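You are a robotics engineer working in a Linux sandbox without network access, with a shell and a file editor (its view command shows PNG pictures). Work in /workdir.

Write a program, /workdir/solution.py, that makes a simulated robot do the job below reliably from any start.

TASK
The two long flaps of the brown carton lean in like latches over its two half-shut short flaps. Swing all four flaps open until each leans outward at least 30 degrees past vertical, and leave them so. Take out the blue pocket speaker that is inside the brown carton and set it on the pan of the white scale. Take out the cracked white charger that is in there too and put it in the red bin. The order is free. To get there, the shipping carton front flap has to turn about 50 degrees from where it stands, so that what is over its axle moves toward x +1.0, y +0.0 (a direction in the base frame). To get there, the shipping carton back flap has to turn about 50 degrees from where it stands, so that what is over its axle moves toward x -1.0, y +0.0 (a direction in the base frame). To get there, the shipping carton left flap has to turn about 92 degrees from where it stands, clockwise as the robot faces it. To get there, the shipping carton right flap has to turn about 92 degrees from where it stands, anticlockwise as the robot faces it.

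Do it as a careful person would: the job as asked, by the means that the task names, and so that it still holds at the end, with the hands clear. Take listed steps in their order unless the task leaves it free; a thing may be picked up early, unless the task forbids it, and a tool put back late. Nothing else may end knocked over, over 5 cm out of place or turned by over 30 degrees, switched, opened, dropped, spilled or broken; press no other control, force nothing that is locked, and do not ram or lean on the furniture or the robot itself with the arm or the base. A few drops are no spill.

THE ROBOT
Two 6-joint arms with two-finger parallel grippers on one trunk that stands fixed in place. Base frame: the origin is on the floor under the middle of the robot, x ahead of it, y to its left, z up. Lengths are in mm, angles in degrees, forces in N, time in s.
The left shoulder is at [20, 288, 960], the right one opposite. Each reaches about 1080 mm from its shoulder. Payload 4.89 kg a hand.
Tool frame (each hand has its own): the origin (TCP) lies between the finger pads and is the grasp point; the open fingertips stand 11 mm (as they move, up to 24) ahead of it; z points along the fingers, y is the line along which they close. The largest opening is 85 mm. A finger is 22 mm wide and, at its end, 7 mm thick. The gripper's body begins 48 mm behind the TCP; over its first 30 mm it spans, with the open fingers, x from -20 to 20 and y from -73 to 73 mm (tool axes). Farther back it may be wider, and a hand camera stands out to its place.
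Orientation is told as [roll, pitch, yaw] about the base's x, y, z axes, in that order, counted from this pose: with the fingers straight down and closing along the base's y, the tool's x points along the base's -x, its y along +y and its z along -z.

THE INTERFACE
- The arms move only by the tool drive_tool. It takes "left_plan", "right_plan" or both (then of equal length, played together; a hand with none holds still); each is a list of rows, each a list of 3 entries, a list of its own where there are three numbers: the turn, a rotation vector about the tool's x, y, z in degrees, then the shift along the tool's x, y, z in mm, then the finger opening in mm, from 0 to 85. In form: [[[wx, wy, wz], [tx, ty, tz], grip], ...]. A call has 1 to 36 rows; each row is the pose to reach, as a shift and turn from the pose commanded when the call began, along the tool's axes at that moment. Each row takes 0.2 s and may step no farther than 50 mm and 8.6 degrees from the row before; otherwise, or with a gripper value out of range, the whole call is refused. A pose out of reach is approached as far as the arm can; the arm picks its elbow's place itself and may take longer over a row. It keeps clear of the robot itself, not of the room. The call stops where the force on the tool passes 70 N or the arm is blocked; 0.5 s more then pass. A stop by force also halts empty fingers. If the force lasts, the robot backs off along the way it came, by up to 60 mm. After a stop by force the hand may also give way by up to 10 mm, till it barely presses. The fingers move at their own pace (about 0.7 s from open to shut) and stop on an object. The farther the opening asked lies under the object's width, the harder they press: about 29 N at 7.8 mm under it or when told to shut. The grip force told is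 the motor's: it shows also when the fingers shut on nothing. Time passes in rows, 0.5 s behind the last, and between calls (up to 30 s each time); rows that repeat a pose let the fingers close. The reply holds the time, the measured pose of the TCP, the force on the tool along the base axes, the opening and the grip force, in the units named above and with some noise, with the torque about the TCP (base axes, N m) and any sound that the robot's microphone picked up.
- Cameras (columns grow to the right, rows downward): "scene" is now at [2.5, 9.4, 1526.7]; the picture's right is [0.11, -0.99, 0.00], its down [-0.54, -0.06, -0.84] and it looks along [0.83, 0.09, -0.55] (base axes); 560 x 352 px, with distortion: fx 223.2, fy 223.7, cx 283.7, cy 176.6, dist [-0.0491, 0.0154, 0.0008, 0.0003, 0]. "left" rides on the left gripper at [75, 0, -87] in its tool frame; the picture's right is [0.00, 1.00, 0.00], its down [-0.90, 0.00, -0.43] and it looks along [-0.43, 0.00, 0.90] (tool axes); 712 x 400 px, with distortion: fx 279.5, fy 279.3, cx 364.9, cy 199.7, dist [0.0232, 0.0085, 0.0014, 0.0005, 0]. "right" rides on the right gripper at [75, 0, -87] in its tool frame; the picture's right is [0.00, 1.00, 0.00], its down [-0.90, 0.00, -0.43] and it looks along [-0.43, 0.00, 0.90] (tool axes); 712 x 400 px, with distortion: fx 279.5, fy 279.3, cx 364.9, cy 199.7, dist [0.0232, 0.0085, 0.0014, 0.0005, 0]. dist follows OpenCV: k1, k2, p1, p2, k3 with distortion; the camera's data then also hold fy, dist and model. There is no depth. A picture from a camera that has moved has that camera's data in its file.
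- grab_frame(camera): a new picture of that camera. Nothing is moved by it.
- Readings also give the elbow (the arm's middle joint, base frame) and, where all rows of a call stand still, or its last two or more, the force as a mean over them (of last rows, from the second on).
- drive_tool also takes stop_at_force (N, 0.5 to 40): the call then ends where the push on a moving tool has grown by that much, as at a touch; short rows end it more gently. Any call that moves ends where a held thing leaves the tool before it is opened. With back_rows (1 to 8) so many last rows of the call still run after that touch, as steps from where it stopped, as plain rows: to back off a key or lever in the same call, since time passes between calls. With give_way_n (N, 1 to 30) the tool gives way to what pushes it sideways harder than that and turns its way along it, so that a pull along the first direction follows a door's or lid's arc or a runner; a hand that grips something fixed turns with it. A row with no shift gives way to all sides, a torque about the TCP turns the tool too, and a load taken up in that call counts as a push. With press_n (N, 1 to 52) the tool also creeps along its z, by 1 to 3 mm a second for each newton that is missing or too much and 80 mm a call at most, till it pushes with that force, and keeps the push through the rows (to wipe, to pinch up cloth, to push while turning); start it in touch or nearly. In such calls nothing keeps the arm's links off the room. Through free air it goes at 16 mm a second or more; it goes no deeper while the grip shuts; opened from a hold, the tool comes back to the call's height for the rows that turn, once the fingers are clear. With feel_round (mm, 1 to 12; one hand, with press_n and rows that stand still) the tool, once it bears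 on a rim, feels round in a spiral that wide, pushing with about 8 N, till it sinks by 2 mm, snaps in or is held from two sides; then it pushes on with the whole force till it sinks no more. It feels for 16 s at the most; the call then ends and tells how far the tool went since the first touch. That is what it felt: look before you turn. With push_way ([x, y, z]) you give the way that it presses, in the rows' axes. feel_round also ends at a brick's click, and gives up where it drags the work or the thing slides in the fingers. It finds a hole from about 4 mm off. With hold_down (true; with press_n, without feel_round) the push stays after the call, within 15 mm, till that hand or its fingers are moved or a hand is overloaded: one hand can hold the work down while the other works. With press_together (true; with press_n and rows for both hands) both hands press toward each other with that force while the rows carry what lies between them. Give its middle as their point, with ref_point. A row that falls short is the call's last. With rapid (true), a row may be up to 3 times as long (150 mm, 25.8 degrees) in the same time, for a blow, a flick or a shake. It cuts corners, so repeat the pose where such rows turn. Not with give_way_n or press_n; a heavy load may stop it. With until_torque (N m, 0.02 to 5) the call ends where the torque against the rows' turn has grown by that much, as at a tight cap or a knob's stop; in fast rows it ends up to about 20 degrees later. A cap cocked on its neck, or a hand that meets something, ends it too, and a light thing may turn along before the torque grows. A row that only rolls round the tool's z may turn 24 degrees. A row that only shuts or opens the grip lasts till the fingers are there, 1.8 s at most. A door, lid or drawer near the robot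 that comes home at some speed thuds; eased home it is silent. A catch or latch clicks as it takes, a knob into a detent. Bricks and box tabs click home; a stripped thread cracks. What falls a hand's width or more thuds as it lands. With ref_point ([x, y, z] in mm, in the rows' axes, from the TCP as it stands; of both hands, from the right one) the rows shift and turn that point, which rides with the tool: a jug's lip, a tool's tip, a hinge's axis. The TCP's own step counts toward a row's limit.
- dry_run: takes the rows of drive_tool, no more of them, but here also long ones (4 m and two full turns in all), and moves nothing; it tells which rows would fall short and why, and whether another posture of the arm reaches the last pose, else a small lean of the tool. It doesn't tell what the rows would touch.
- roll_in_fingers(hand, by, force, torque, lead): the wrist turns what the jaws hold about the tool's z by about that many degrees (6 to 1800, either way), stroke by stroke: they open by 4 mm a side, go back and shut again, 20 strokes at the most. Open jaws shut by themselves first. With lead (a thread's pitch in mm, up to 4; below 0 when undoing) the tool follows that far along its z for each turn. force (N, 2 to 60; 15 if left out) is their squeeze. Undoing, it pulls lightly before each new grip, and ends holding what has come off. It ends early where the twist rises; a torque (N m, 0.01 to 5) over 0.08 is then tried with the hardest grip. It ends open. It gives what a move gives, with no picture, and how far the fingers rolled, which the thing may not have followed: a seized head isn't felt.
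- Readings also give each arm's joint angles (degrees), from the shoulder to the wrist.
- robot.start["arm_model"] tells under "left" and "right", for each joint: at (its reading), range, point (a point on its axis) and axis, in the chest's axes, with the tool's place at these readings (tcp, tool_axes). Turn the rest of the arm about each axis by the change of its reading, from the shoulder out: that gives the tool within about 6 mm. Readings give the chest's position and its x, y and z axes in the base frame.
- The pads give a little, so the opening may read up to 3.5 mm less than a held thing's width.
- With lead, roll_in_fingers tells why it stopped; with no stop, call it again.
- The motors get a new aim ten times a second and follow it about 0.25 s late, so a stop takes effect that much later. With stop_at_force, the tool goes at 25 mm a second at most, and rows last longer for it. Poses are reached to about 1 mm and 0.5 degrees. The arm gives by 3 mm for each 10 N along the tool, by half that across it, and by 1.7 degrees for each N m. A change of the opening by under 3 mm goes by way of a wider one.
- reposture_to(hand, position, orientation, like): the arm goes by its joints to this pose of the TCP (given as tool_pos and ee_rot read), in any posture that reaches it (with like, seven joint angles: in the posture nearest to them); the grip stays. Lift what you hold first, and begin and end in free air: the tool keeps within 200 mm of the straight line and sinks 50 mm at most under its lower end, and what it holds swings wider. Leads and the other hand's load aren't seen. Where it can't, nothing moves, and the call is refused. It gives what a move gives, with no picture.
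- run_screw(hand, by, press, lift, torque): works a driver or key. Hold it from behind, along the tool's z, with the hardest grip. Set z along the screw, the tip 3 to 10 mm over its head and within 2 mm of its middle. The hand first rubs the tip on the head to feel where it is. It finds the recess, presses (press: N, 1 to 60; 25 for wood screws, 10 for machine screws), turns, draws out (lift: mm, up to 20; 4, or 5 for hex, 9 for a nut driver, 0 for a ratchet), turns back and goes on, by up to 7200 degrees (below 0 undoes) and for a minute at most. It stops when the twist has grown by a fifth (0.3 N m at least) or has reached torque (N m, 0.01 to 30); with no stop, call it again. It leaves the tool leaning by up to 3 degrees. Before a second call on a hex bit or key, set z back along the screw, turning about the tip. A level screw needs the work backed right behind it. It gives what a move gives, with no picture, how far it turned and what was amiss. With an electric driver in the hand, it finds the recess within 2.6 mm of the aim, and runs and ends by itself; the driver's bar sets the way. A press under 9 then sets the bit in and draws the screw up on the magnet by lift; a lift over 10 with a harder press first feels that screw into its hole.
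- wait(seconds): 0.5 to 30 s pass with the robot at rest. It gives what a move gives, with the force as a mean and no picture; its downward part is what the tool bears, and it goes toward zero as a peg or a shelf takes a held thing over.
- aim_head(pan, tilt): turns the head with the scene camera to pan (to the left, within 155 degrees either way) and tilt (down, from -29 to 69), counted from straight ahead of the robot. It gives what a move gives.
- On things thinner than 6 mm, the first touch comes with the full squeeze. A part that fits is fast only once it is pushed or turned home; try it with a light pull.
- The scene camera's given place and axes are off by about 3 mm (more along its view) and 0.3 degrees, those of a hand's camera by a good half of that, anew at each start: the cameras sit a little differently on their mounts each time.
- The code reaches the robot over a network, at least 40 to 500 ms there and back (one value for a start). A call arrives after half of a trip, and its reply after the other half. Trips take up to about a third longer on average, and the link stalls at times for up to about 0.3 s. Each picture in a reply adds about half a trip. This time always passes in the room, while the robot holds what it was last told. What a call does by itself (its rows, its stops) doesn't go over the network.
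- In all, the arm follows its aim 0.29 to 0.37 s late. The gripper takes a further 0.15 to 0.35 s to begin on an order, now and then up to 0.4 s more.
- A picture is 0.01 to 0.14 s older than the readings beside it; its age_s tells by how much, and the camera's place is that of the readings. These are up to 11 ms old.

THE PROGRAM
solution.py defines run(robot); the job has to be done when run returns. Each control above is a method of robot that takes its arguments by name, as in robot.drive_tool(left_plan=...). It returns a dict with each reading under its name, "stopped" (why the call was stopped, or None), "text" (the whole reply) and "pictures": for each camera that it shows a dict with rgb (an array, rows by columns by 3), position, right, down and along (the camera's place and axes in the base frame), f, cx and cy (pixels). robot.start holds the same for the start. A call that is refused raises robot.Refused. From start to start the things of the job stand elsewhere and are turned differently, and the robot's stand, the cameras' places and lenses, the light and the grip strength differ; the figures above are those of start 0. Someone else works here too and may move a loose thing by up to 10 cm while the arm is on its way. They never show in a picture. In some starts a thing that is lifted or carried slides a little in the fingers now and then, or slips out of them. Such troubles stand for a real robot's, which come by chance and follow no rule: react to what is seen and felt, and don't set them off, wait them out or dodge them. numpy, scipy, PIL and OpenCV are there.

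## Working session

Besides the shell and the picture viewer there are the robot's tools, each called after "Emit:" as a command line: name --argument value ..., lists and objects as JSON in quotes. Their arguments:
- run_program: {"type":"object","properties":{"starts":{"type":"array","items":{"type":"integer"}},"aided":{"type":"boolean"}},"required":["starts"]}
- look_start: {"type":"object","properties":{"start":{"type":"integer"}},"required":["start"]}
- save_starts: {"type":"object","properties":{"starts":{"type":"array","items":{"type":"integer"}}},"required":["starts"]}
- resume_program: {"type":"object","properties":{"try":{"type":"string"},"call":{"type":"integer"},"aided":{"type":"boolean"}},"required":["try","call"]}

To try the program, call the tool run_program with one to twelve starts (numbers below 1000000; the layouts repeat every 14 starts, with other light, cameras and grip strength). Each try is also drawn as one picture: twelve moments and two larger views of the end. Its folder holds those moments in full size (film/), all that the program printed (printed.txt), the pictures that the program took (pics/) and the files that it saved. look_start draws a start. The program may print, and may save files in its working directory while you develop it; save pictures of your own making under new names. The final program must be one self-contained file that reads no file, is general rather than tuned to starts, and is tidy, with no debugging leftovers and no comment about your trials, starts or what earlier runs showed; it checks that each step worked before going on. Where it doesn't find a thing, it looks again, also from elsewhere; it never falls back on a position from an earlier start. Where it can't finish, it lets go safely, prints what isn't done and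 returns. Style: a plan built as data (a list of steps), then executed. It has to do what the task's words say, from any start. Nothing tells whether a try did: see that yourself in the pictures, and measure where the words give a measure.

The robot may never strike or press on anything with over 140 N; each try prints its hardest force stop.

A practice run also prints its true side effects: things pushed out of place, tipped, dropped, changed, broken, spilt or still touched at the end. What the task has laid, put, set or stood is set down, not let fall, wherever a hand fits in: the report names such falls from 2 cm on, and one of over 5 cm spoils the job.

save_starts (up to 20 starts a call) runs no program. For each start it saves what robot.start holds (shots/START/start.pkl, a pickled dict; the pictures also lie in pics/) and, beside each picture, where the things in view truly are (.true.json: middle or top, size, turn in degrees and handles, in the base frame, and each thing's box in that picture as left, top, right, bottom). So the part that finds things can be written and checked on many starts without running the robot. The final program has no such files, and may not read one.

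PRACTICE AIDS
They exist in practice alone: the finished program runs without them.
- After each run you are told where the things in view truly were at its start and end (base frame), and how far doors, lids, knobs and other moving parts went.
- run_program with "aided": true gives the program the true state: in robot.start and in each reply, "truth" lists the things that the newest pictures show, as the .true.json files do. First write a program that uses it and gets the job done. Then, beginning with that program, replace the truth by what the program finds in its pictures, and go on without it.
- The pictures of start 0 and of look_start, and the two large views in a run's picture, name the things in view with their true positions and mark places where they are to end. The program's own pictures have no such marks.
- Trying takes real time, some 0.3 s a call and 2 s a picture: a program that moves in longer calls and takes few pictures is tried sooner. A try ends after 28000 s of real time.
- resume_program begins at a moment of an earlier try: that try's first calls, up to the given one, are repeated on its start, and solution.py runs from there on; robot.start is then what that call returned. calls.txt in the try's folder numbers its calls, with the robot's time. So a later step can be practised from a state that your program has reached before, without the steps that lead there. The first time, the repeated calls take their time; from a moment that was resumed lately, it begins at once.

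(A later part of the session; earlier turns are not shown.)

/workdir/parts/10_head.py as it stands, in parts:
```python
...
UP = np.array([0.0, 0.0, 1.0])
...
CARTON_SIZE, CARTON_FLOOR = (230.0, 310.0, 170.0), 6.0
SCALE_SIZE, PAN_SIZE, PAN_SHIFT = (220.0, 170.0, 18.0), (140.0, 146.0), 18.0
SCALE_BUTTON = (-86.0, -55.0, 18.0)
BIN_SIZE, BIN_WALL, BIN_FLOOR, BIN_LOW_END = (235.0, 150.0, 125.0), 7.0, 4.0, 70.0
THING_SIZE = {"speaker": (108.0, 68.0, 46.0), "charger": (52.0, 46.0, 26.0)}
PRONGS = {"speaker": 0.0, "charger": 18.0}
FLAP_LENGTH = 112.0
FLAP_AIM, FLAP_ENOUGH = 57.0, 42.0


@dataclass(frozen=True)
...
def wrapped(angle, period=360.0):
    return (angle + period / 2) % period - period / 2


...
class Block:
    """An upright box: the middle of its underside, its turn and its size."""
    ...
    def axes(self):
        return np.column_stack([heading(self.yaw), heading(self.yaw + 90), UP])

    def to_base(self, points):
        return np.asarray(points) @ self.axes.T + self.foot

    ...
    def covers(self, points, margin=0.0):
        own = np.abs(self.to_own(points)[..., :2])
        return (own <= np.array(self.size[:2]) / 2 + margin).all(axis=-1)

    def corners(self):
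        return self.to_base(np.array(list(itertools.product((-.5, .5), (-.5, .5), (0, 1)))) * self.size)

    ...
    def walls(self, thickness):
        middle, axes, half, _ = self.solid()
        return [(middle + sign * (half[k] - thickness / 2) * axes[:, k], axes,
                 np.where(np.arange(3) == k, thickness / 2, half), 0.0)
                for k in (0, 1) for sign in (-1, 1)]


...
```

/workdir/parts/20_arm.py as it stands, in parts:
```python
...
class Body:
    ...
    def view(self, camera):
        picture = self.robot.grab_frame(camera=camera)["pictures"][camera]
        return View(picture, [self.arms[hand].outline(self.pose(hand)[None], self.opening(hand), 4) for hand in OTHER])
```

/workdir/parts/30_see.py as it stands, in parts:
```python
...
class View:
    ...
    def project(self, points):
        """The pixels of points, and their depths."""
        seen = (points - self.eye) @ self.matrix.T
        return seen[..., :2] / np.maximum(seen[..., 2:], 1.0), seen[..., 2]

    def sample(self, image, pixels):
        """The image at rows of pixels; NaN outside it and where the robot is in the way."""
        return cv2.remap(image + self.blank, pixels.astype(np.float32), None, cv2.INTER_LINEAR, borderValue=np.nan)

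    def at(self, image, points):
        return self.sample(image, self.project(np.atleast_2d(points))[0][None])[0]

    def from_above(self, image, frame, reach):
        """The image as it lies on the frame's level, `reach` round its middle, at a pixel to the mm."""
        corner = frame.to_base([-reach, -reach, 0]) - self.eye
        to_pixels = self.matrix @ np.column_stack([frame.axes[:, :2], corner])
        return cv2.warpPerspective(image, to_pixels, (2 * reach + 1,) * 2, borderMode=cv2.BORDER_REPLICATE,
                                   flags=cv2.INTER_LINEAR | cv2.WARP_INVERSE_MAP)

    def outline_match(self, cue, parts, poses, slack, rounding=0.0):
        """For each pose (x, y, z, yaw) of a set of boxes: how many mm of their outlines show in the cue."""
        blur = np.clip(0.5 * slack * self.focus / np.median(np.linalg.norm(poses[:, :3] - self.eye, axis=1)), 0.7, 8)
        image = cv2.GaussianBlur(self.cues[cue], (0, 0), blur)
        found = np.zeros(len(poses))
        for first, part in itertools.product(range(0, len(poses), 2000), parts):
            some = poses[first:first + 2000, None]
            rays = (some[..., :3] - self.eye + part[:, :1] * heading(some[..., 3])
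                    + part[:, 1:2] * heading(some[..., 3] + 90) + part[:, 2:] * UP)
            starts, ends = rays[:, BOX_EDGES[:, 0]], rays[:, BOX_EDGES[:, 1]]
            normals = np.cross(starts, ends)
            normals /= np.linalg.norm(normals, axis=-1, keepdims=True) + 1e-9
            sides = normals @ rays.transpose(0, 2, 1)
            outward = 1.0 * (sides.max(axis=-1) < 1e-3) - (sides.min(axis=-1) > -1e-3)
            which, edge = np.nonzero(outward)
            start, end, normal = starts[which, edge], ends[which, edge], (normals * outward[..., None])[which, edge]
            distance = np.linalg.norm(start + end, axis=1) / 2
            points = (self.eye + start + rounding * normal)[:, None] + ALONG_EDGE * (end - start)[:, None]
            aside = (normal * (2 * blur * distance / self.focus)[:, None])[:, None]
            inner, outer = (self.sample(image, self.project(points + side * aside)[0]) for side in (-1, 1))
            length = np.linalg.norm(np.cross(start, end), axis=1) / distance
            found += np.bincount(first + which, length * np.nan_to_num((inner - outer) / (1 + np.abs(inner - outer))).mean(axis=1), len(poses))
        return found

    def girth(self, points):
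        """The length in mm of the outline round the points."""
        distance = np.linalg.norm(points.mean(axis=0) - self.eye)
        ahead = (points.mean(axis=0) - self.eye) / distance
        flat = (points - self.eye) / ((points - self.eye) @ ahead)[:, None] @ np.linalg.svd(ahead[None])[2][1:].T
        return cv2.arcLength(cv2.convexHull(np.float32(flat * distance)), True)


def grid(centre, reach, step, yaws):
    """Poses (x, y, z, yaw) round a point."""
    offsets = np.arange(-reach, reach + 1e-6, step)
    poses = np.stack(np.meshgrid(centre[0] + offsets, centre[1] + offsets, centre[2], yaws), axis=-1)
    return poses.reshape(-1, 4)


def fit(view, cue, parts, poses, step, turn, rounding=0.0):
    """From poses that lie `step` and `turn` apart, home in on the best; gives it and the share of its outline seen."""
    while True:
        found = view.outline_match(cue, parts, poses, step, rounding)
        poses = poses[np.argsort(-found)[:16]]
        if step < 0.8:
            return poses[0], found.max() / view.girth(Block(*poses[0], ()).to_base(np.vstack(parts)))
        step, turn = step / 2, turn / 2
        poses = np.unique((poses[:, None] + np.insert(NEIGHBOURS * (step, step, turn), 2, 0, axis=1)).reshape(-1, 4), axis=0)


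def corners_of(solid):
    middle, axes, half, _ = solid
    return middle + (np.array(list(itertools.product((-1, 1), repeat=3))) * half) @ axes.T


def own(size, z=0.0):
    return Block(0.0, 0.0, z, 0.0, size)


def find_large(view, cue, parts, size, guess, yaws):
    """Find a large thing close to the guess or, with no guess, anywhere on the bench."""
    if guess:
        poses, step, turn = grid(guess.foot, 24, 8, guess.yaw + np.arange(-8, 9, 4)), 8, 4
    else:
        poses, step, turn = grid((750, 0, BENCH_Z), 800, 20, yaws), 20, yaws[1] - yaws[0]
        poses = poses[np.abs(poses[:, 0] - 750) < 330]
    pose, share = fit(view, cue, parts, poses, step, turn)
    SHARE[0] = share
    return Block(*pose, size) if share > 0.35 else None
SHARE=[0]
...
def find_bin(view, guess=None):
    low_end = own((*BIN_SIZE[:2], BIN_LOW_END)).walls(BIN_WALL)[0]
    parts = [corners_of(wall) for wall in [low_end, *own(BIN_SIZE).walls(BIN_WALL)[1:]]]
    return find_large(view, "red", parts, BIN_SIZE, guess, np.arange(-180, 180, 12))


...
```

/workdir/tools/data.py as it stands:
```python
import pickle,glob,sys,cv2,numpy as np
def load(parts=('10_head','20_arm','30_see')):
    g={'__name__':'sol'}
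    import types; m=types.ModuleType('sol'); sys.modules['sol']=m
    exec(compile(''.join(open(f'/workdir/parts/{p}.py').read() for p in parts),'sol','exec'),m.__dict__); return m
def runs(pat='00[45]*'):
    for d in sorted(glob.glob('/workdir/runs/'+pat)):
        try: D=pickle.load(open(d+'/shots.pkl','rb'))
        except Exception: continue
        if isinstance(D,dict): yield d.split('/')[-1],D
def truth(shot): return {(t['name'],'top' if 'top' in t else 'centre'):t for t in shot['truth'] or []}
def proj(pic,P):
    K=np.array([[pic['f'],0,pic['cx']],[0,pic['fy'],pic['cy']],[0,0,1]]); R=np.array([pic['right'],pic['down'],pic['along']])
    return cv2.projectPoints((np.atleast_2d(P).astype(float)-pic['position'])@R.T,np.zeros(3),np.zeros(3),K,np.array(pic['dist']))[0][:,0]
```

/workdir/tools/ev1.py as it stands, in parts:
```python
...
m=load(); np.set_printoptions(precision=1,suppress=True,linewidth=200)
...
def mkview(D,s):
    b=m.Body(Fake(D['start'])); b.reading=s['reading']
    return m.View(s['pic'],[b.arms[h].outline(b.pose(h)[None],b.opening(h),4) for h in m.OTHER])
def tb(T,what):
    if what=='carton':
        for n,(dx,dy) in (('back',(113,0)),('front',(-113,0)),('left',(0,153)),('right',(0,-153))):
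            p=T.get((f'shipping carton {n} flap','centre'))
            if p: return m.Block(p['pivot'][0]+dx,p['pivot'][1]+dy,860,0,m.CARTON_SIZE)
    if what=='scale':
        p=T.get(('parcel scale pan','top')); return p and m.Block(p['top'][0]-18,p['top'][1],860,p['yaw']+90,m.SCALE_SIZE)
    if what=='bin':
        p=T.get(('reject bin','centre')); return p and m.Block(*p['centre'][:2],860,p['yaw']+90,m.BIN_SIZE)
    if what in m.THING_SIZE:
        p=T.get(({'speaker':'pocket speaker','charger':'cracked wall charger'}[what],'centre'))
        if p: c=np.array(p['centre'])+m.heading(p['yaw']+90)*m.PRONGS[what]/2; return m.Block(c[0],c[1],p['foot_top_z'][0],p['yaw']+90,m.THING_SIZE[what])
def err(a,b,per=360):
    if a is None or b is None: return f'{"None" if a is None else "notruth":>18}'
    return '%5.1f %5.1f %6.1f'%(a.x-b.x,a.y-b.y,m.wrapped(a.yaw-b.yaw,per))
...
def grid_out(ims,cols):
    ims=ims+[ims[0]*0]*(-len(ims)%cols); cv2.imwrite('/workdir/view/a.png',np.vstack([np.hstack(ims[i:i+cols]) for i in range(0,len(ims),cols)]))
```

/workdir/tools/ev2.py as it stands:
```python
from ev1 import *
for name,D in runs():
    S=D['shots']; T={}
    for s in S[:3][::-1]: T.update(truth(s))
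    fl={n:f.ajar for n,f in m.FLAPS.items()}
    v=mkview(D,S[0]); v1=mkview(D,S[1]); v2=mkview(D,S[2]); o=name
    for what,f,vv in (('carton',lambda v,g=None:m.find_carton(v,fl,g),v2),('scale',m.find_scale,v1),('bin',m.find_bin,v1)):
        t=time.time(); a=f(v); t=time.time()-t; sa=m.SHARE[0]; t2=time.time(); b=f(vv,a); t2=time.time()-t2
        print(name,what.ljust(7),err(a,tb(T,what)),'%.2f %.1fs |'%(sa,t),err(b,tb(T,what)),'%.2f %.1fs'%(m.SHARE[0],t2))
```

```bash
cd /workdir && python - <<'E'
p='/workdir/parts/10_head.py'; s=open(p).read()
s=s.replace("BIN_SIZE, BIN_WALL, BIN_FLOOR, BIN_LOW_END = (235.0, 150.0, 125.0), 7.0, 4.0, 70.0","BIN_SIZE, BIN_WALL, BIN_FLOOR, BIN_LOW_END, BIN_TAPER = (235.0, 150.0, 125.0), 7.0, 4.0, 73.0, 4.0")
s=s.replace("(140.0, 146.0), 18.0","(140.0, 146.0), 20.0")
s=s.replace('''PRONGS = {"speaker": 0.0, "charger": 18.0}
''','''PRONGS = {"speaker": 0.0, "charger": 18.0}
ROUNDING = {"speaker": 10.0, "charger": 4.0}
CHARGER_CRACK = ((-19.5, -9), (-12, -5.5), (-6.5, -7), (-0.5, 1), (7.5, 0), (13.5, 8.5), (18.5, 10))
CHARGER_PRINT = (((4.3, -12.5), (4.3, 12.5)), ((-4.7, -7.5), (-4.7, 7)))
''')
open(p,'w').write(s)
p='/workdir/parts/30_see.py'; s=open(p).read()
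s=s.replace('''    low_end = own((*BIN_SIZE[:2], BIN_LOW_END)).walls(BIN_WALL)[0]
    parts = [corners_of(wall) for wall in [low_end, *own(BIN_SIZE).walls(BIN_WALL)[1:]]]
''','''    low_end = own((*BIN_SIZE[:2], BIN_LOW_END)).walls(BIN_WALL)[0]
    parts = np.array([corners_of(wall) for wall in [low_end, *own(BIN_SIZE).walls(BIN_WALL)[1:]]])
    parts[..., :2] -= np.sign(parts[..., :2]) * BIN_TAPER * (1 - parts[..., 2:] / BIN_SIZE[2])
''')
s=s.replace('''        poses = poses[np.abs(poses[:, 0] - 750) < 330]
''','''        poses = view.standing_out(cue, poses[np.abs(poses[:, 0] - 750) < 330], size[2] / 2)
''')
s=s.replace('''    def at(self, image, points):
        return self.sample(image, self.project(np.atleast_2d(points))[0][None])[0]
''','''    def at(self, image, points):
        pixels = self.project(np.asarray(points))[0][None]
        return np.concatenate([self.sample(image, pixels[:, k:k + 30000])[0] for k in range(0, len(points), 30000)])

    def standing_out(self, cue, poses, height):
        """The poses over which, at that height, the cue is clearly higher than in most of the picture."""
        image = cv2.dilate(self.cues[cue], np.ones((9, 9)))
        return poses[self.at(image, poses[:, :3] + height * UP) > np.quantile(self.cues[cue], 0.3) + 1]
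''')
s+='''

def charger_marks():
    """The charger's top as light and pink, at a pixel to the mm: a dark crack and two lines of green print."""
    crack, words = np.zeros((2, 39 * 8, 45 * 8), np.float32)
    cv2.polylines(crack, [np.int32(8 * (np.array(CHARGER_CRACK) + (22.5, 19.5)))], False, 1.0, 8)
    cv2.polylines(words, np.int32(8 * (np.array(CHARGER_PRINT) + (22.5, 19.5))), False, 1.0, 30)
    marks = cv2.resize(np.dstack([-1.5 * crack - 0.6 * words, -0.6 * words]), (45, 39), interpolation=cv2.INTER_AREA)
    return cv2.GaussianBlur(marks, (0, 0), 1.0)


def match_marks(view, centre, reach, yaws):
    """How well the charger's marks match on the centre's level at best, and where: x, y, yaw."""
    marks, image, best = charger_marks(), np.dstack([view.light, 3 * view.pink]), (-1.0, None)
    for yaw in yaws:
        frame = Block(*centre, yaw, ())
        plan = cv2.GaussianBlur(view.from_above(image, frame, reach + 22), (0, 0), 0.8)
        _, score, _, (column, row) = cv2.minMaxLoc(cv2.matchTemplate(plan, marks, cv2.TM_CCOEFF_NORMED))
        if score > best[0]:
            best = score, (*frame.to_base([column - reach, row - reach - 3, 0])[:2], yaw)
    return best


def charger_by_marks(view, near, reach, floor_at):
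    """The charger, if it lies face up."""
    size, (x, y), yaws = THING_SIZE["charger"], near[:2], np.arange(0, 360, 10)
    for reach, turns in ((reach, np.arange(-10, 11, 5)), (20, np.arange(-4, 5)), (6, ())):
        score, (x, y, yaw) = match_marks(view, (x, y, floor_at(np.array([x, y, 0])) + size[2]), int(reach), yaws)
        yaws = yaw + np.array(turns)
    SHARE[0] = score
    return Block(x, y, float(floor_at(np.array([x, y, 0]))), wrapped(yaw), size) if score > 0.6 else None


def thing_by_outline(view, name, cue, near, reach, floor_at):
    """The thing, on whichever face it lies."""
    best, rounding = (0.0, None), ROUNDING[name]
    for height in THING_SIZE[name][::-1]:
        size = (*[length for length in THING_SIZE[name] if length != height], height)
        poses = grid((*near[:2], 0), reach, 6, np.arange(-90, 90, 15))
        poses[:, 2] = floor_at(poses[:, :3])
        poses = view.standing_out(cue, poses, height / 2)
        if len(poses):
            core = own(np.array(size) - 2 * rounding, rounding).corners()
            pose, share = fit(view, cue, [core], poses, 6, 15, rounding)
            print('   ',size,pose.round(1),round(share,2)) if DEBUG else 0
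            if share > best[0]:
                best = share, Block(*pose, size)
    SHARE[0] = best[0]
    return best[1] if best[0] > 0.35 else None
DEBUG=0
'''
s=s.replace("return poses[0], found.max() / view.girth(Block(*poses[0], ()).to_base(np.vstack(parts)))","girth = view.girth(Block(*poses[0], ()).to_base(np.vstack(parts))) + 2 * np.pi * rounding\n            return poses[0], found.max() / girth")
s=s.replace("            length = np.linalg.norm(np.cross(start, end), axis=1) / distance\n","            length = np.linalg.norm(np.cross(start, end), axis=1) / distance + rounding\n")
open(p,'w').write(s)
E
cd tools && sed -i "s/p\['top'\]\[0\]-18/p['top'][0]-20/" ev1.py && cat >> ev1.py <<'E'
def floor_fn(T):
    c,s,b=tb(T,'carton'),tb(T,'scale'),tb(T,'bin')
    def f(P):
        z=np.full(P.shape[:-1],860.)
        for blk,h in ((c,6),(s,18),(b,4)):
            if blk: z=np.where(blk.covers(P),860.+h,z)
        return z
    return f
E
cat > ev3.py <<'E'
from ev1 import *
rng=np.random.default_rng(0)
for name,D in runs(*sys.argv[2:]):
    T={}
    for i,s in enumerate(D['shots']):
        t=truth(s); T.update(t)
        if i<4 or s['cam']=='scene' or s['by'][1]=='set_down': continue
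        what=sys.argv[1]; b=tb(t,what) 
        if b is None: continue
        v=mkview(D,s); px=v.project(b.foot+(0,0,b.size[2]))[0]
        vis=np.isfinite(v.at(v.light,b.corners()[1::2])).sum()
        if vis==0: continue
        near=b.foot+np.r_[rng.uniform(-80,80,2),0]; t0=time.time()
        a=m.charger_by_marks(v,near,130,floor_fn(T)) if what=='charger' else m.thing_by_outline(v,what,'teal',near,130,floor_fn(T))
        print(name[4:],i,s['cam'],s['by'][1],'z',b.z,'vis',vis,err(a,b,360 if what=='charger' else 180),a and a.size[2],'%.2f %.1fs'%(m.SHARE[0],time.time()-t0))
E
python ev2.py | grep -v carton; python ev3.py charger
```

```text
004_start4 scale     4.1  -3.6   -2.5 0.79 0.5s |   3.1  -2.1    0.0 0.74 0.0s
004_start4 bin       8.5 -10.8    1.1 0.90 0.6s |   3.5  -2.2    0.1 0.56 0.1s
005_start11 scale     1.5   3.8   -1.2 0.75 0.5s |  -0.5   1.8   -0.2 0.72 0.0s
005_start11 bin       6.4  -1.0   -0.9 0.86 0.5s |  -2.1   2.0    0.9 0.84 0.1s
005_start12 scale     6.6   3.2    0.3 0.81 0.5s |  -1.4  -3.8   -0.2 0.73 0.0s
005_start12 bin       9.9   1.2    0.8 0.87 0.7s |  -2.1  -2.2   -0.5 0.51 0.1s
005_start19 scale     6.0   1.1    2.5 0.80 0.5s |   2.0   2.1    0.5 0.93 0.0s
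005_start19 bin      12.0   3.5   -2.0 0.93 0.7s |   1.0   2.5    0.0 0.60 0.1s
005_start2 scale     7.4   5.0   -0.3 0.66 0.4s |  -1.6   1.0   -0.3 0.76 0.0s
005_start2 bin      11.1  -0.4   -2.1 0.85 0.5s |  -3.4   1.6    0.1 0.68 0.1s
005_start3 scale     6.2  -2.5   -0.6 0.81 0.5s |  -2.8  -1.0    0.1 0.76 0.0s
005_start3 bin       7.6  -4.6   -2.6 0.85 0.6s |  -2.9  -1.6   -0.6 0.68 0.1s
005_start8 scale    -2.8   2.9    6.2 0.74 0.6s |   0.8  -1.6   -0.2 0.74 0.0s
005_start8 bin       0.5  -1.1    0.6 0.86 0.7s |   2.0  -0.6    0.1 0.65 0.1s
start4 4 left look z 866.0 vis 4   2.9  -1.8    0.0 26.0 0.79 0.7s
start4 5 left look z 866.0 vis 4  -1.4  -2.4    0.0 26.0 0.83 0.7s
start4 6 left pick_up z 866.0 vis 4   3.1   3.0    0.0 26.0 0.86 0.7s
start4 7 left pick_up z 866.0 vis 4   3.1   3.7   -1.0 26.0 0.61 0.8s
start4 10 right look z 878.0 vis 4   1.8  -1.3   -1.0 26.0 0.85 0.7s
start4 11 right pick_up z 878.0 vis 4  -0.6   1.9   -1.0 26.0 0.86 0.8s
start4 12 right pick_up z 878.0 vis 4  -0.9   2.8   -1.0 26.0 0.71 0.8s
start4 15 right look z 878.0 vis 4   2.6  -1.0    0.0 26.0 0.84 0.8s
start4 16 right pick_up z 878.0 vis 4   2.0  -2.5   -1.0 26.0 0.83 0.8s
start4 17 right pick_up z 878.0 vis 4   1.2  -2.7    0.0 26.0 0.81 0.8s
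start4 20 right look z 864.0 vis 4   2.6  -1.7    0.0 26.0 0.85 0.9s
start4 21 left look z 864.0 vis 4               None None 0.47 0.7s
start4 26 right look z 864.0 vis 4               None None 0.48 0.8s
start4 31 right look z 864.0 vis 4               None None 0.55 0.8s
start11 4 left look z 866.0 vis 4  -2.3   0.1    0.0 26.0 0.80 0.8s
start11 5 left look z 866.0 vis 4  -0.8   0.2    0.0 26.0 0.83 0.8s
start11 6 left pick_up z 866.0 vis 4  -0.4  -1.6    0.0 26.0 0.81 0.8s
start11 7 left pick_up z 866.0 vis 4               None None 0.47 0.7s
start11 10 right look z 878.0 vis 4  -1.3   1.3    0.0 26.0 0.86 0.7s
start11 11 right pick_up z 878.0 vis 4  -0.6   1.2    0.0 26.0 0.83 0.7s
start11 12 right pick_up z 878.0 vis 3               None None 0.40 1.0s
start11 13 right look z 878.0 vis 4  -0.9   1.1   -1.0 26.0 0.85 0.7s
start11 14 right pick_up z 878.0 vis 4  -0.3   0.4   -1.0 26.0 0.82 1.1s
start11 15 right pick_up z 878.0 vis 4   2.3   1.7   -1.0 26.0 0.79 1.1s
start11 16 right look z 878.0 vis 4  -1.6   1.2    0.0 26.0 0.85 0.7s
start11 17 right pick_up z 878.0 vis 4  -0.1   1.3    0.0 26.0 0.80 0.8s
start11 18 right pick_up z 878.0 vis 4   2.2   2.4    0.0 26.0 0.81 0.8s
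start11 21 right look z 864.0 vis 4               None None 0.48 0.8s
start11 22 left look z 864.0 vis 4               None None 0.44 0.8s
start11 27 right look z 864.0 vis 4               None None 0.38 0.8s
start12 4 left look z 866.0 vis 4  -2.3  -1.2    1.0 26.0 0.82 0.7s
start12 5 left look z 866.0 vis 4  -1.5  -1.1    0.0 26.0 0.83 0.8s
start12 6 left pick_up z 866.0 vis 4  -1.2  -0.5    0.0 26.0 0.82 0.8s
start12 7 left pick_up z 866.0 vis 4               None None 0.46 0.8s
start12 10 right look z 878.0 vis 4  -3.6  -2.1    0.0 26.0 0.83 0.8s
start12 11 right pick_up z 878.0 vis 4  -0.3  -2.7    0.0 26.0 0.83 0.9s
start12 12 right pick_up z 878.0 vis 4   0.5  -3.3   -1.0 26.0 0.63 0.7s
start12 15 right look z 864.0 vis 4  -2.7  -2.5    0.0 26.0 0.80 0.8s
start12 16 left look z 864.0 vis 4               None None 0.50 0.8s
start12 21 right look z 864.0 vis 3               None None 0.50 0.8s
start19 4 left look z 866.0 vis 4   4.2  -0.4    0.0 26.0 0.84 0.8s
start19 5 left look z 866.0 vis 4   0.7  -1.3    0.0 26.0 0.86 0.8s
start19 6 left pick_up z 866.0 vis 4   2.3   3.5    0.0 26.0 0.87 0.7s
start19 7 left pick_up z 866.0 vis 4   2.8   4.1   -1.0 26.0 0.61 0.8s
start19 10 right look z 878.0 vis 4   0.4   1.6    0.0 26.0 0.83 0.8s
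start19 11 right pick_up z 878.0 vis 4   1.4   1.9   -1.0 26.0 0.81 0.8s
start19 12 right pick_up z 878.0 vis 4   1.4   2.2    0.0 26.0 0.70 0.7s
start19 15 right look z 864.0 vis 4   1.0   1.8   -1.0 26.0 0.73 0.7s
start19 16 left look z 864.0 vis 2               None None 0.49 0.7s
start19 21 right look z 864.0 vis 3   1.3   3.6    0.0 26.0 0.71 0.8s
start2 4 left look z 866.0 vis 4  -1.2  -0.8    1.0 26.0 0.82 0.8s
start2 5 left look z 866.0 vis 4  -2.7  -2.2    1.0 26.0 0.84 0.9s
start2 6 left pick_up z 866.0 vis 4  -1.4   1.2    0.0 26.0 0.86 0.8s
start2 7 left pick_up z 866.0 vis 4               None None 0.45 0.7s
start2 10 right look z 878.0 vis 4  -3.5   0.1    0.0 26.0 0.87 0.6s
start2 11 right pick_up z 878.0 vis 4  -2.7  -1.5    0.0 26.0 0.84 0.8s
start2 12 right pick_up z 878.0 vis 4  -1.9  -0.4    0.0 26.0 0.67 0.8s
start2 15 right look z 864.0 vis 4               None None 0.54 0.9s
start2 16 left look z 864.0 vis 4               None None 0.55 0.8s
start2 21 right look z 864.0 vis 4               None None 0.49 0.7s
start3 4 left look z 866.0 vis 4  -1.9  -1.2    1.0 26.0 0.81 0.7s
start3 5 left look z 866.0 vis 4  -1.4  -0.0    0.0 26.0 0.84 0.7s
start3 6 left pick_up z 866.0 vis 4  -0.6  -1.3    0.0 26.0 0.85 0.8s
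start3 7 left pick_up z 866.0 vis 4               None None 0.48 0.8s
start3 10 right look z 878.0 vis 4  -4.4  -1.4    0.0 26.0 0.86 0.7s
start3 11 right pick_up z 878.0 vis 4  -0.4  -3.9   -1.0 26.0 0.83 0.8s
start3 12 right pick_up z 878.0 vis 4  -0.5  -3.0    0.0 26.0 0.63 0.9s
start3 15 right look z 864.0 vis 4  -3.9  -1.9    0.0 26.0 0.87 0.8s
start3 16 left look z 864.0 vis 2               None None 0.55 0.8s
start3 21 right look z 864.0 vis 4  -2.5  -0.9    0.0 26.0 0.80 0.8s
start8 4 left look z 866.0 vis 4  -0.6  -3.0    1.0 26.0 0.79 0.6s
start8 5 left look z 866.0 vis 4  -0.3  -0.7    0.0 26.0 0.83 0.7s
start8 6 left pick_up z 866.0 vis 4   2.0  -1.4    0.0 26.0 0.83 0.8s
start8 7 left look z 866.0 vis 4  -1.1  -0.4    0.0 26.0 0.78 0.8s
```

```bash
cd /workdir/tools && python - <<'E'
from ev1 import *
R=dict(runs()); ims=[]
for n,i in (('005_start11',7),('005_start11',21),('005_start2',15),('005_start2',21),('005_start12',12),('004_start4',20)):
    D=R[n]; s=D['shots'][i]; v=mkview(D,s); b=tb(truth(s),'charger')
    fr=m.Block(b.x,b.y,b.top,b.yaw,())
    a=[cv2.cvtColor(cv2.resize(np.clip(128+k*(p-np.median(p[20:50,20:50])),0,255).astype(np.uint8),(284,284),interpolation=cv2.INTER_NEAREST),cv2.COLOR_GRAY2BGR) for k,p in ((200,v.from_above(v.light,fr,35)),(600,v.from_above(v.pink,fr,35)))]
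    ims.append(np.hstack([cv2.resize(s['pic']['rgb'][...,::-1],(505,284))]+a))
grid_out(ims,1)
E
```

```text
(no output)
```

View /workdir/view/a.png

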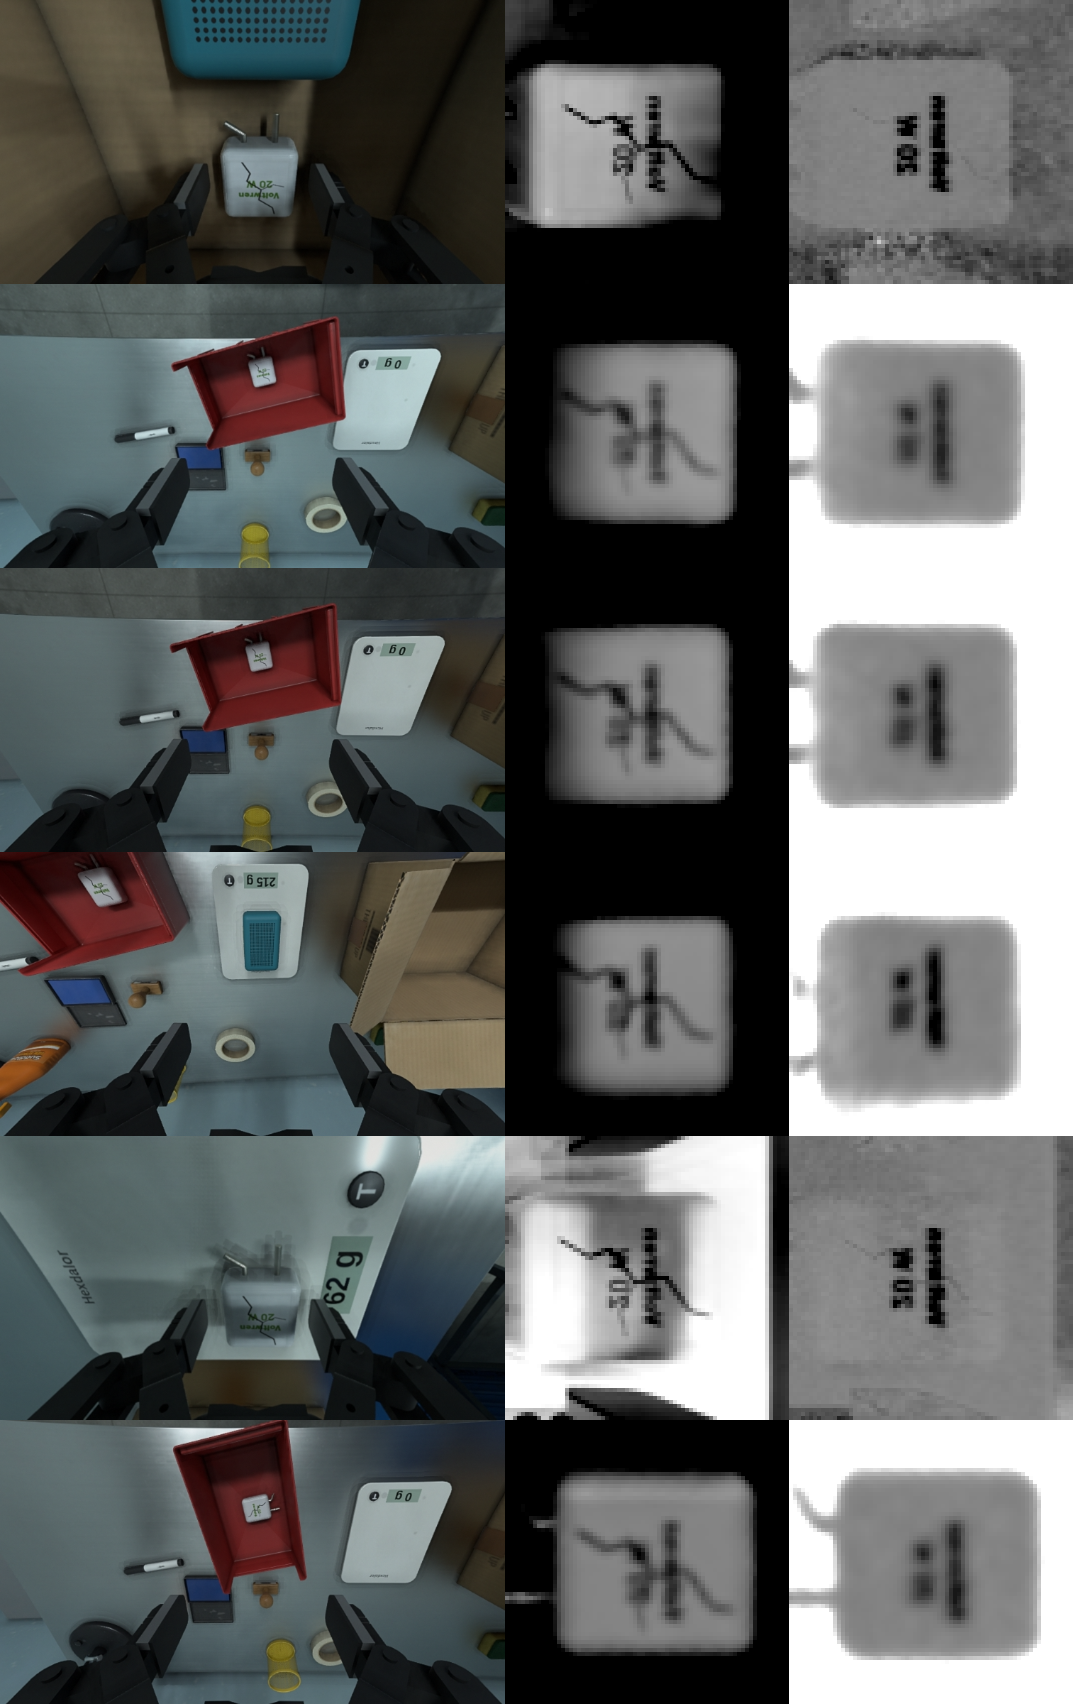

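```bash
cd /workdir && python - <<'E'
p='/workdir/parts/30_see.py'; s=open(p).read()
a=s.index('def charger_marks'); b=s.index('def thing_by_outline')
s=s[:a]+'''def charger_marks():
    """The charger's top at a pixel to the mm, as dark and green marks: a crack and two lines of print."""
    crack, words = np.zeros((2, 39 * 8, 45 * 8), np.float32)
    cv2.polylines(crack, [np.int32(8 * (np.array(CHARGER_CRACK) + (22.5, 19.5)))], False, 1.0, 8)
    cv2.polylines(words, np.int32(8 * (np.array(CHARGER_PRINT) + (22.5, 19.5))), False, 1.0, 30)
    marks = cv2.resize(np.dstack([1.5 * crack + 0.6 * words, 0.6 * words]), (45, 39), interpolation=cv2.INTER_AREA)
    return cv2.GaussianBlur(marks, (0, 0), 1.0)


def match_marks(view, centre, reach, yaws):
    """How well the charger's marks match at best on the centre's level, and where: x, y, yaw."""
    half, marks, best = int(reach) + 30, charger_marks(), (-1.0, None)
    image = cv2.GaussianBlur(np.dstack([view.light, 3 * view.pink]), (0, 0), 0.5 * view.focus / (view.eye[2] - centre[2]))
    plan = cv2.GaussianBlur(view.from_above(image, centre, half), (0, 0), 0.6)
    plan = cv2.morphologyEx(plan, cv2.MORPH_BLACKHAT, cv2.getStructuringElement(cv2.MORPH_ELLIPSE, (9, 9)))
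    for yaw in yaws:
        turned = cv2.warpAffine(plan, cv2.getRotationMatrix2D((half, half), float(yaw), 1.0), plan.shape[:2])
        _, score, _, (column, row) = cv2.minMaxLoc(cv2.matchTemplate(turned, marks, cv2.TM_CCOEFF_NORMED))
        if score > best[0]:
            best = score, (*Block(*centre, yaw, ()).to_base([column + 22 - half, row + 19 - half, 0])[:2], yaw)
    return best


def charger_by_marks(view, near, reach, floor_at):
    """The charger, if it lies face up."""
    size = THING_SIZE["charger"]
    levels = np.unique(floor_at(grid(near, reach, reach / 4, [0])[:, :3]))
    score, (x, y, yaw) = max(match_marks(view, (*near[:2], level + size[2]), reach, range(0, 360, 10))
                             for level in {levels.min(), levels.max()})
    for _ in range(2):
        floor = float(floor_at(np.array([x, y, 0])))
        score, (x, y, yaw) = match_marks(view, (x, y, floor + size[2]), 15, yaw + np.arange(-6, 7))
    SHARE[0] = score
    return Block(x, y, floor, wrapped(yaw), size) if score > 0.68 else None


'''+s[b:]
s=s.replace('''    def from_above(self, image, frame, reach):
        """The image as it lies on the frame's level, `reach` round its middle, at a pixel to the mm."""
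        corner = frame.to_base([-reach, -reach, 0]) - self.eye
        to_pixels = self.matrix @ np.column_stack([frame.axes[:, :2], corner])
''','''    def from_above(self, image, centre, reach):
        """The image as it lies on the centre's level, `reach` round it, at a pixel to the mm."""
        to_pixels = self.matrix @ np.column_stack([np.eye(3, 2), centre - self.eye - (reach, reach, 0)])
''')
open(p,'w').write(s)
E
cd tools; python ev3.py charger | awk '{printf "%s%s", $0, (NR%2?"   | ":"\n")}' | sed 's/  */ /g'; python ev3.py speaker | awk '{printf "%s%s", $0, (NR%2?"   | ":"\n")}' | sed 's/  */ /g'
```

```text
start4 4 left look z 866.0 vis 4 2.9 -0.8 -1.0 26.0 0.88 1.4s | start4 5 left look z 866.0 vis 4 -0.4 -2.3 -1.0 26.0 0.90 1.4s
start4 6 left pick_up z 866.0 vis 4 3.1 3.0 -1.0 26.0 0.90 1.2s | start4 7 left pick_up z 866.0 vis 4 3.1 3.7 -1.0 26.0 0.87 1.3s
start4 10 right look z 878.0 vis 4 2.7 -1.6 -1.0 26.0 0.92 1.4s | start4 11 right pick_up z 878.0 vis 4 -0.1 2.7 -1.0 26.0 0.90 1.4s
start4 12 right pick_up z 878.0 vis 4 -0.5 3.5 -1.0 26.0 0.88 1.4s | start4 15 right look z 878.0 vis 4 3.1 -1.3 0.0 26.0 0.91 1.4s
start4 16 right pick_up z 878.0 vis 4 2.1 -2.4 -1.0 26.0 0.88 1.4s | start4 17 right pick_up z 878.0 vis 4 1.5 -2.4 0.0 26.0 0.88 1.3s
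start4 20 right look z 864.0 vis 4 2.6 -1.7 0.0 26.0 0.91 1.4s | start4 21 left look z 864.0 vis 4 None None 0.50 1.4s
start4 26 right look z 864.0 vis 4 None None 0.49 1.3s | start4 31 right look z 864.0 vis 4 None None 0.54 1.4s
start11 4 left look z 866.0 vis 4 -1.3 0.1 -1.0 26.0 0.88 1.4s | start11 5 left look z 866.0 vis 4 -0.8 1.2 -1.0 26.0 0.89 1.4s
start11 6 left pick_up z 866.0 vis 4 -0.4 -0.6 -1.0 26.0 0.88 1.4s | start11 7 left pick_up z 866.0 vis 4 None None 0.12 1.4s
start11 10 right look z 878.0 vis 4 -1.3 1.3 0.0 26.0 0.92 1.3s | start11 11 right pick_up z 878.0 vis 4 -0.6 1.4 0.0 26.0 0.88 1.4s
start11 12 right pick_up z 878.0 vis 3 None None 0.61 1.3s | start11 13 right look z 878.0 vis 4 -0.9 1.1 -1.0 26.0 0.91 1.4s
start11 14 right pick_up z 878.0 vis 4 -0.3 0.3 0.0 26.0 0.90 1.4s | start11 15 right pick_up z 878.0 vis 4 3.3 1.7 -1.0 26.0 0.88 1.4s
start11 16 right look z 878.0 vis 4 -1.5 1.1 0.0 26.0 0.91 1.3s | start11 17 right pick_up z 878.0 vis 4 0.0 1.2 1.0 26.0 0.87 1.4s
start11 18 right pick_up z 878.0 vis 4 2.2 2.4 0.0 26.0 0.89 1.4s | start11 21 right look z 864.0 vis 4 -1.8 1.2 0.0 26.0 0.92 1.4s
start11 22 left look z 864.0 vis 4 None None 0.31 1.4s | start11 27 right look z 864.0 vis 4 -1.8 -1.4 0.0 26.0 0.88 1.3s
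start12 4 left look z 866.0 vis 4 -1.3 -1.2 0.0 26.0 0.91 1.3s | start12 5 left look z 866.0 vis 4 -0.5 -1.1 -1.0 26.0 0.91 1.3s
start12 6 left pick_up z 866.0 vis 4 -1.2 -0.5 0.0 26.0 0.89 1.3s | start12 7 left pick_up z 866.0 vis 4 -1.2 -0.3 -1.0 26.0 0.86 1.2s
start12 10 right look z 878.0 vis 4 -2.6 -2.2 0.0 26.0 0.91 1.2s | start12 11 right pick_up z 878.0 vis 4 0.5 -2.7 -1.0 26.0 0.88 1.4s
start12 12 right pick_up z 878.0 vis 4 0.8 -3.3 -1.0 26.0 0.78 1.3s | start12 15 right look z 864.0 vis 4 -2.0 -1.9 0.0 26.0 0.91 1.2s
start12 16 left look z 864.0 vis 4 None None 0.47 1.4s | start12 21 right look z 864.0 vis 3 -1.7 -1.4 0.0 26.0 0.89 1.3s
start19 4 left look z 866.0 vis 4 4.2 -0.4 0.0 26.0 0.92 1.3s | start19 5 left look z 866.0 vis 4 0.7 -1.3 -1.0 26.0 0.91 1.2s
start19 6 left pick_up z 866.0 vis 4 2.3 3.5 -1.0 26.0 0.89 1.2s | start19 7 left pick_up z 866.0 vis 4 2.7 4.1 -1.0 26.0 0.85 1.2s
start19 10 right look z 878.0 vis 4 1.4 2.6 0.0 26.0 0.90 1.3s | start19 11 right pick_up z 878.0 vis 4 1.4 2.0 -1.0 26.0 0.89 1.2s
start19 12 right pick_up z 878.0 vis 4 1.4 2.2 0.0 26.0 0.83 1.2s | start19 15 right look z 864.0 vis 4 1.0 1.8 -1.0 26.0 0.91 1.1s
start19 16 left look z 864.0 vis 2 -0.7 -4.3 -1.0 26.0 0.71 1.1s | start19 21 right look z 864.0 vis 3 1.7 2.4 0.0 26.0 0.88 1.2s
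start2 4 left look z 866.0 vis 4 -0.2 -0.8 -1.0 26.0 0.91 1.3s | start2 5 left look z 866.0 vis 4 -1.7 -2.2 0.0 26.0 0.89 1.3s
start2 6 left pick_up z 866.0 vis 4 -1.5 1.2 -1.0 26.0 0.89 1.4s | start2 7 left pick_up z 866.0 vis 4 -1.3 2.0 -1.0 26.0 0.86 1.2s
start2 10 right look z 878.0 vis 4 -3.6 0.2 -1.0 26.0 0.91 1.1s | start2 11 right pick_up z 878.0 vis 4 -1.7 -1.5 -1.0 26.0 0.90 1.4s
start2 12 right pick_up z 878.0 vis 4 -1.9 -0.4 -1.0 26.0 0.83 1.4s | start2 15 right look z 864.0 vis 4 -3.1 0.3 -1.0 26.0 0.91 1.5s
start2 16 left look z 864.0 vis 4 None None 0.52 1.5s | start2 21 right look z 864.0 vis 4 -3.5 0.6 -1.0 26.0 0.87 1.4s
start3 4 left look z 866.0 vis 4 -0.9 -1.2 -1.0 26.0 0.90 1.2s | start3 5 left look z 866.0 vis 4 -1.4 -0.0 0.0 26.0 0.91 1.1s
start3 6 left pick_up z 866.0 vis 4 0.4 -1.3 -1.0 26.0 0.89 1.4s | start3 7 left pick_up z 866.0 vis 4 None None 0.09 1.4s
start3 10 right look z 878.0 vis 4 -4.4 -1.4 0.0 26.0 0.90 1.2s | start3 11 right pick_up z 878.0 vis 4 -0.6 -3.9 0.0 26.0 0.88 1.0s
start3 12 right pick_up z 878.0 vis 4 -0.5 -3.0 0.0 26.0 0.83 1.0s | start3 15 right look z 864.0 vis 4 -3.9 -2.0 -1.0 26.0 0.92 1.0s
start3 16 left look z 864.0 vis 2 None None 0.50 1.6s | start3 21 right look z 864.0 vis 4 None None 0.15 1.5s
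start8 4 left look z 866.0 vis 4 0.4 -2.0 0.0 26.0 0.91 1.6s | start8 5 left look z 866.0 vis 4 -0.3 -0.7 -1.0 26.0 0.90 1.6s
start8 6 left pick_up z 866.0 vis 4 2.0 -1.4 -1.0 26.0 0.88 1.1s | start8 7 left look z 866.0 vis 4 -0.2 0.6 0.0 26.0 0.90 1.0s
start4 4 left look z 866.0 vis 4 1.4 -2.6 0.0 46.0 0.70 0.2s | start4 5 left look z 866.0 vis 4 -1.7 -4.1 -1.9 46.0 0.68 0.2s
start4 6 left pick_up z 866.0 vis 2 None None 0.21 0.2s | start4 7 left pick_up z 866.0 vis 2 None None 0.22 0.1s
start4 10 right look z 866.0 vis 4 None None 0.31 0.1s | start4 21 left look z 866.0 vis 4 -0.7 -3.3 0.0 46.0 0.72 0.2s
start4 22 left pick_up z 866.0 vis 4 2.2 2.4 0.0 46.0 0.64 0.2s | start4 23 left pick_up z 866.0 vis 4 2.0 2.6 0.0 46.0 0.62 0.2s
start4 26 right look z 878.0 vis 4 3.9 -0.4 0.0 46.0 0.60 0.9s | start4 27 right pick_up z 878.0 vis 4 -0.0 -2.9 0.0 46.0 0.63 0.2s
start4 28 right pick_up z 878.0 vis 4 0.0 -2.6 0.0 46.0 0.61 0.2s | start4 31 right look z 878.0 vis 4 3.0 -2.2 0.0 46.0 0.68 1.0s
start11 4 left look z 866.0 vis 4 -1.3 -0.1 0.0 46.0 0.75 0.3s | start11 5 left look z 866.0 vis 4 -2.4 0.9 0.0 46.0 0.71 0.3s
start11 6 left pick_up z 866.0 vis 2 18.9 20.8 -88.1 46.0 0.38 0.2s | start11 7 left pick_up z 866.0 vis 2 None None 0.24 0.2s
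start11 10 right look z 866.0 vis 4 None None 0.32 0.2s | start11 13 right look z 866.0 vis 4 None None 0.32 0.3s
start11 16 right look z 866.0 vis 4 -1.8 72.6 -1.9 46.0 0.45 0.2s | start11 22 left look z 866.0 vis 4 -1.3 0.2 0.0 46.0 0.73 0.2s
start11 23 left pick_up z 866.0 vis 4 -1.6 0.5 0.0 46.0 0.74 0.3s | start11 24 left pick_up z 866.0 vis 4 -0.9 0.8 0.0 46.0 0.66 0.3s
start11 27 right look z 878.0 vis 4 -1.1 1.4 -1.0 46.0 0.68 1.1s | start12 4 left look z 866.0 vis 4 -0.4 -1.5 0.0 46.0 0.79 0.3s
start12 5 left look z 866.0 vis 4 -1.6 -1.8 0.0 46.0 0.76 0.2s | start12 6 left pick_up z 866.0 vis 2 None None 0.23 0.2s
start12 7 left pick_up z 866.0 vis 2 None None 0.17 0.2s | start12 10 right look z 866.0 vis 4 -0.2 76.5 0.0 46.0 0.36 0.6s
start12 16 left look z 866.0 vis 4 -1.4 -2.3 0.0 46.0 0.77 0.3s | start12 17 left pick_up z 866.0 vis 4 -1.3 -2.2 0.0 46.0 0.72 0.4s
start12 18 left pick_up z 866.0 vis 2 -1.3 -1.2 0.0 46.0 0.64 0.4s | start12 21 right look z 878.0 vis 4 -3.5 -2.4 -3.8 46.0 0.75 1.0s
start19 4 left look z 866.0 vis 4 5.0 -2.0 0.0 46.0 0.75 0.4s | start19 5 left look z 866.0 vis 4 -0.3 -2.3 0.0 46.0 0.69 0.4s
start19 6 left pick_up z 866.0 vis 2 None None 0.35 0.1s | start19 7 left pick_up z 866.0 vis 2 None None 0.19 0.2s
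start19 10 right look z 866.0 vis 4 None None 0.29 0.1s | start19 16 left look z 866.0 vis 4 -0.3 -2.5 0.0 46.0 0.72 0.2s
start19 17 left pick_up z 866.0 vis 4 0.2 -5.0 0.0 46.0 0.65 0.3s | start19 18 left pick_up z 866.0 vis 4 0.3 -1.4 0.0 46.0 0.46 0.3s
start19 21 right look z 878.0 vis 4 2.0 3.8 -3.8 46.0 0.75 1.1s | start2 4 left look z 866.0 vis 4 -0.1 -1.0 0.0 46.0 0.77 0.3s
start2 5 left look z 866.0 vis 4 -2.7 -2.5 0.0 46.0 0.72 0.3s | start2 6 left pick_up z 866.0 vis 2 None None 0.22 0.3s
start2 7 left pick_up z 866.0 vis 2 None None 0.24 0.2s | start2 10 right look z 866.0 vis 4 None None 0.30 0.2s
start2 16 left look z 866.0 vis 4 -2.1 -2.8 0.0 46.0 0.75 0.2s | start2 17 left pick_up z 866.0 vis 4 -2.0 -2.1 0.0 46.0 0.70 0.4s
start2 18 left pick_up z 866.0 vis 4 -0.9 -1.9 0.0 46.0 0.62 0.2s | start2 21 right look z 878.0 vis 4 -1.6 -0.4 1.9 46.0 0.84 1.0s
start3 4 left look z 866.0 vis 4 0.3 -1.8 0.0 46.0 0.78 0.3s | start3 5 left look z 866.0 vis 4 0.1 -2.2 1.9 46.0 0.85 0.3s
start3 6 left pick_up z 866.0 vis 2 None None 0.22 0.2s | start3 7 left pick_up z 866.0 vis 2 None None 0.26 0.2s
start3 10 right look z 866.0 vis 4 -1.8 2.4 7.5 46.0 0.38 0.3s | start3 16 left look z 866.0 vis 4 -1.5 -0.7 0.0 46.0 0.77 0.2s
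start3 17 left pick_up z 866.0 vis 4 0.3 -1.9 0.0 46.0 0.69 0.3s | start3 18 left pick_up z 866.0 vis 4 0.5 -2.0 0.0 46.0 0.65 0.4s
start3 21 right look z 878.0 vis 4 -1.3 0.1 0.0 46.0 0.60 1.0s | start8 4 left look z 866.0 vis 4 -1.1 -2.8 0.0 46.0 0.70 0.2s
start8 5 left look z 866.0 vis 4 -1.2 -0.2 0.0 46.0 0.66 0.3s | start8 6 left pick_up z 866.0 vis 2 1.6 -0.8 0.0 46.0 0.39 0.2s
start8 7 left look z 866.0 vis 4 -1.3 -1.1 0.0 46.0 0.66 0.3s | 
```

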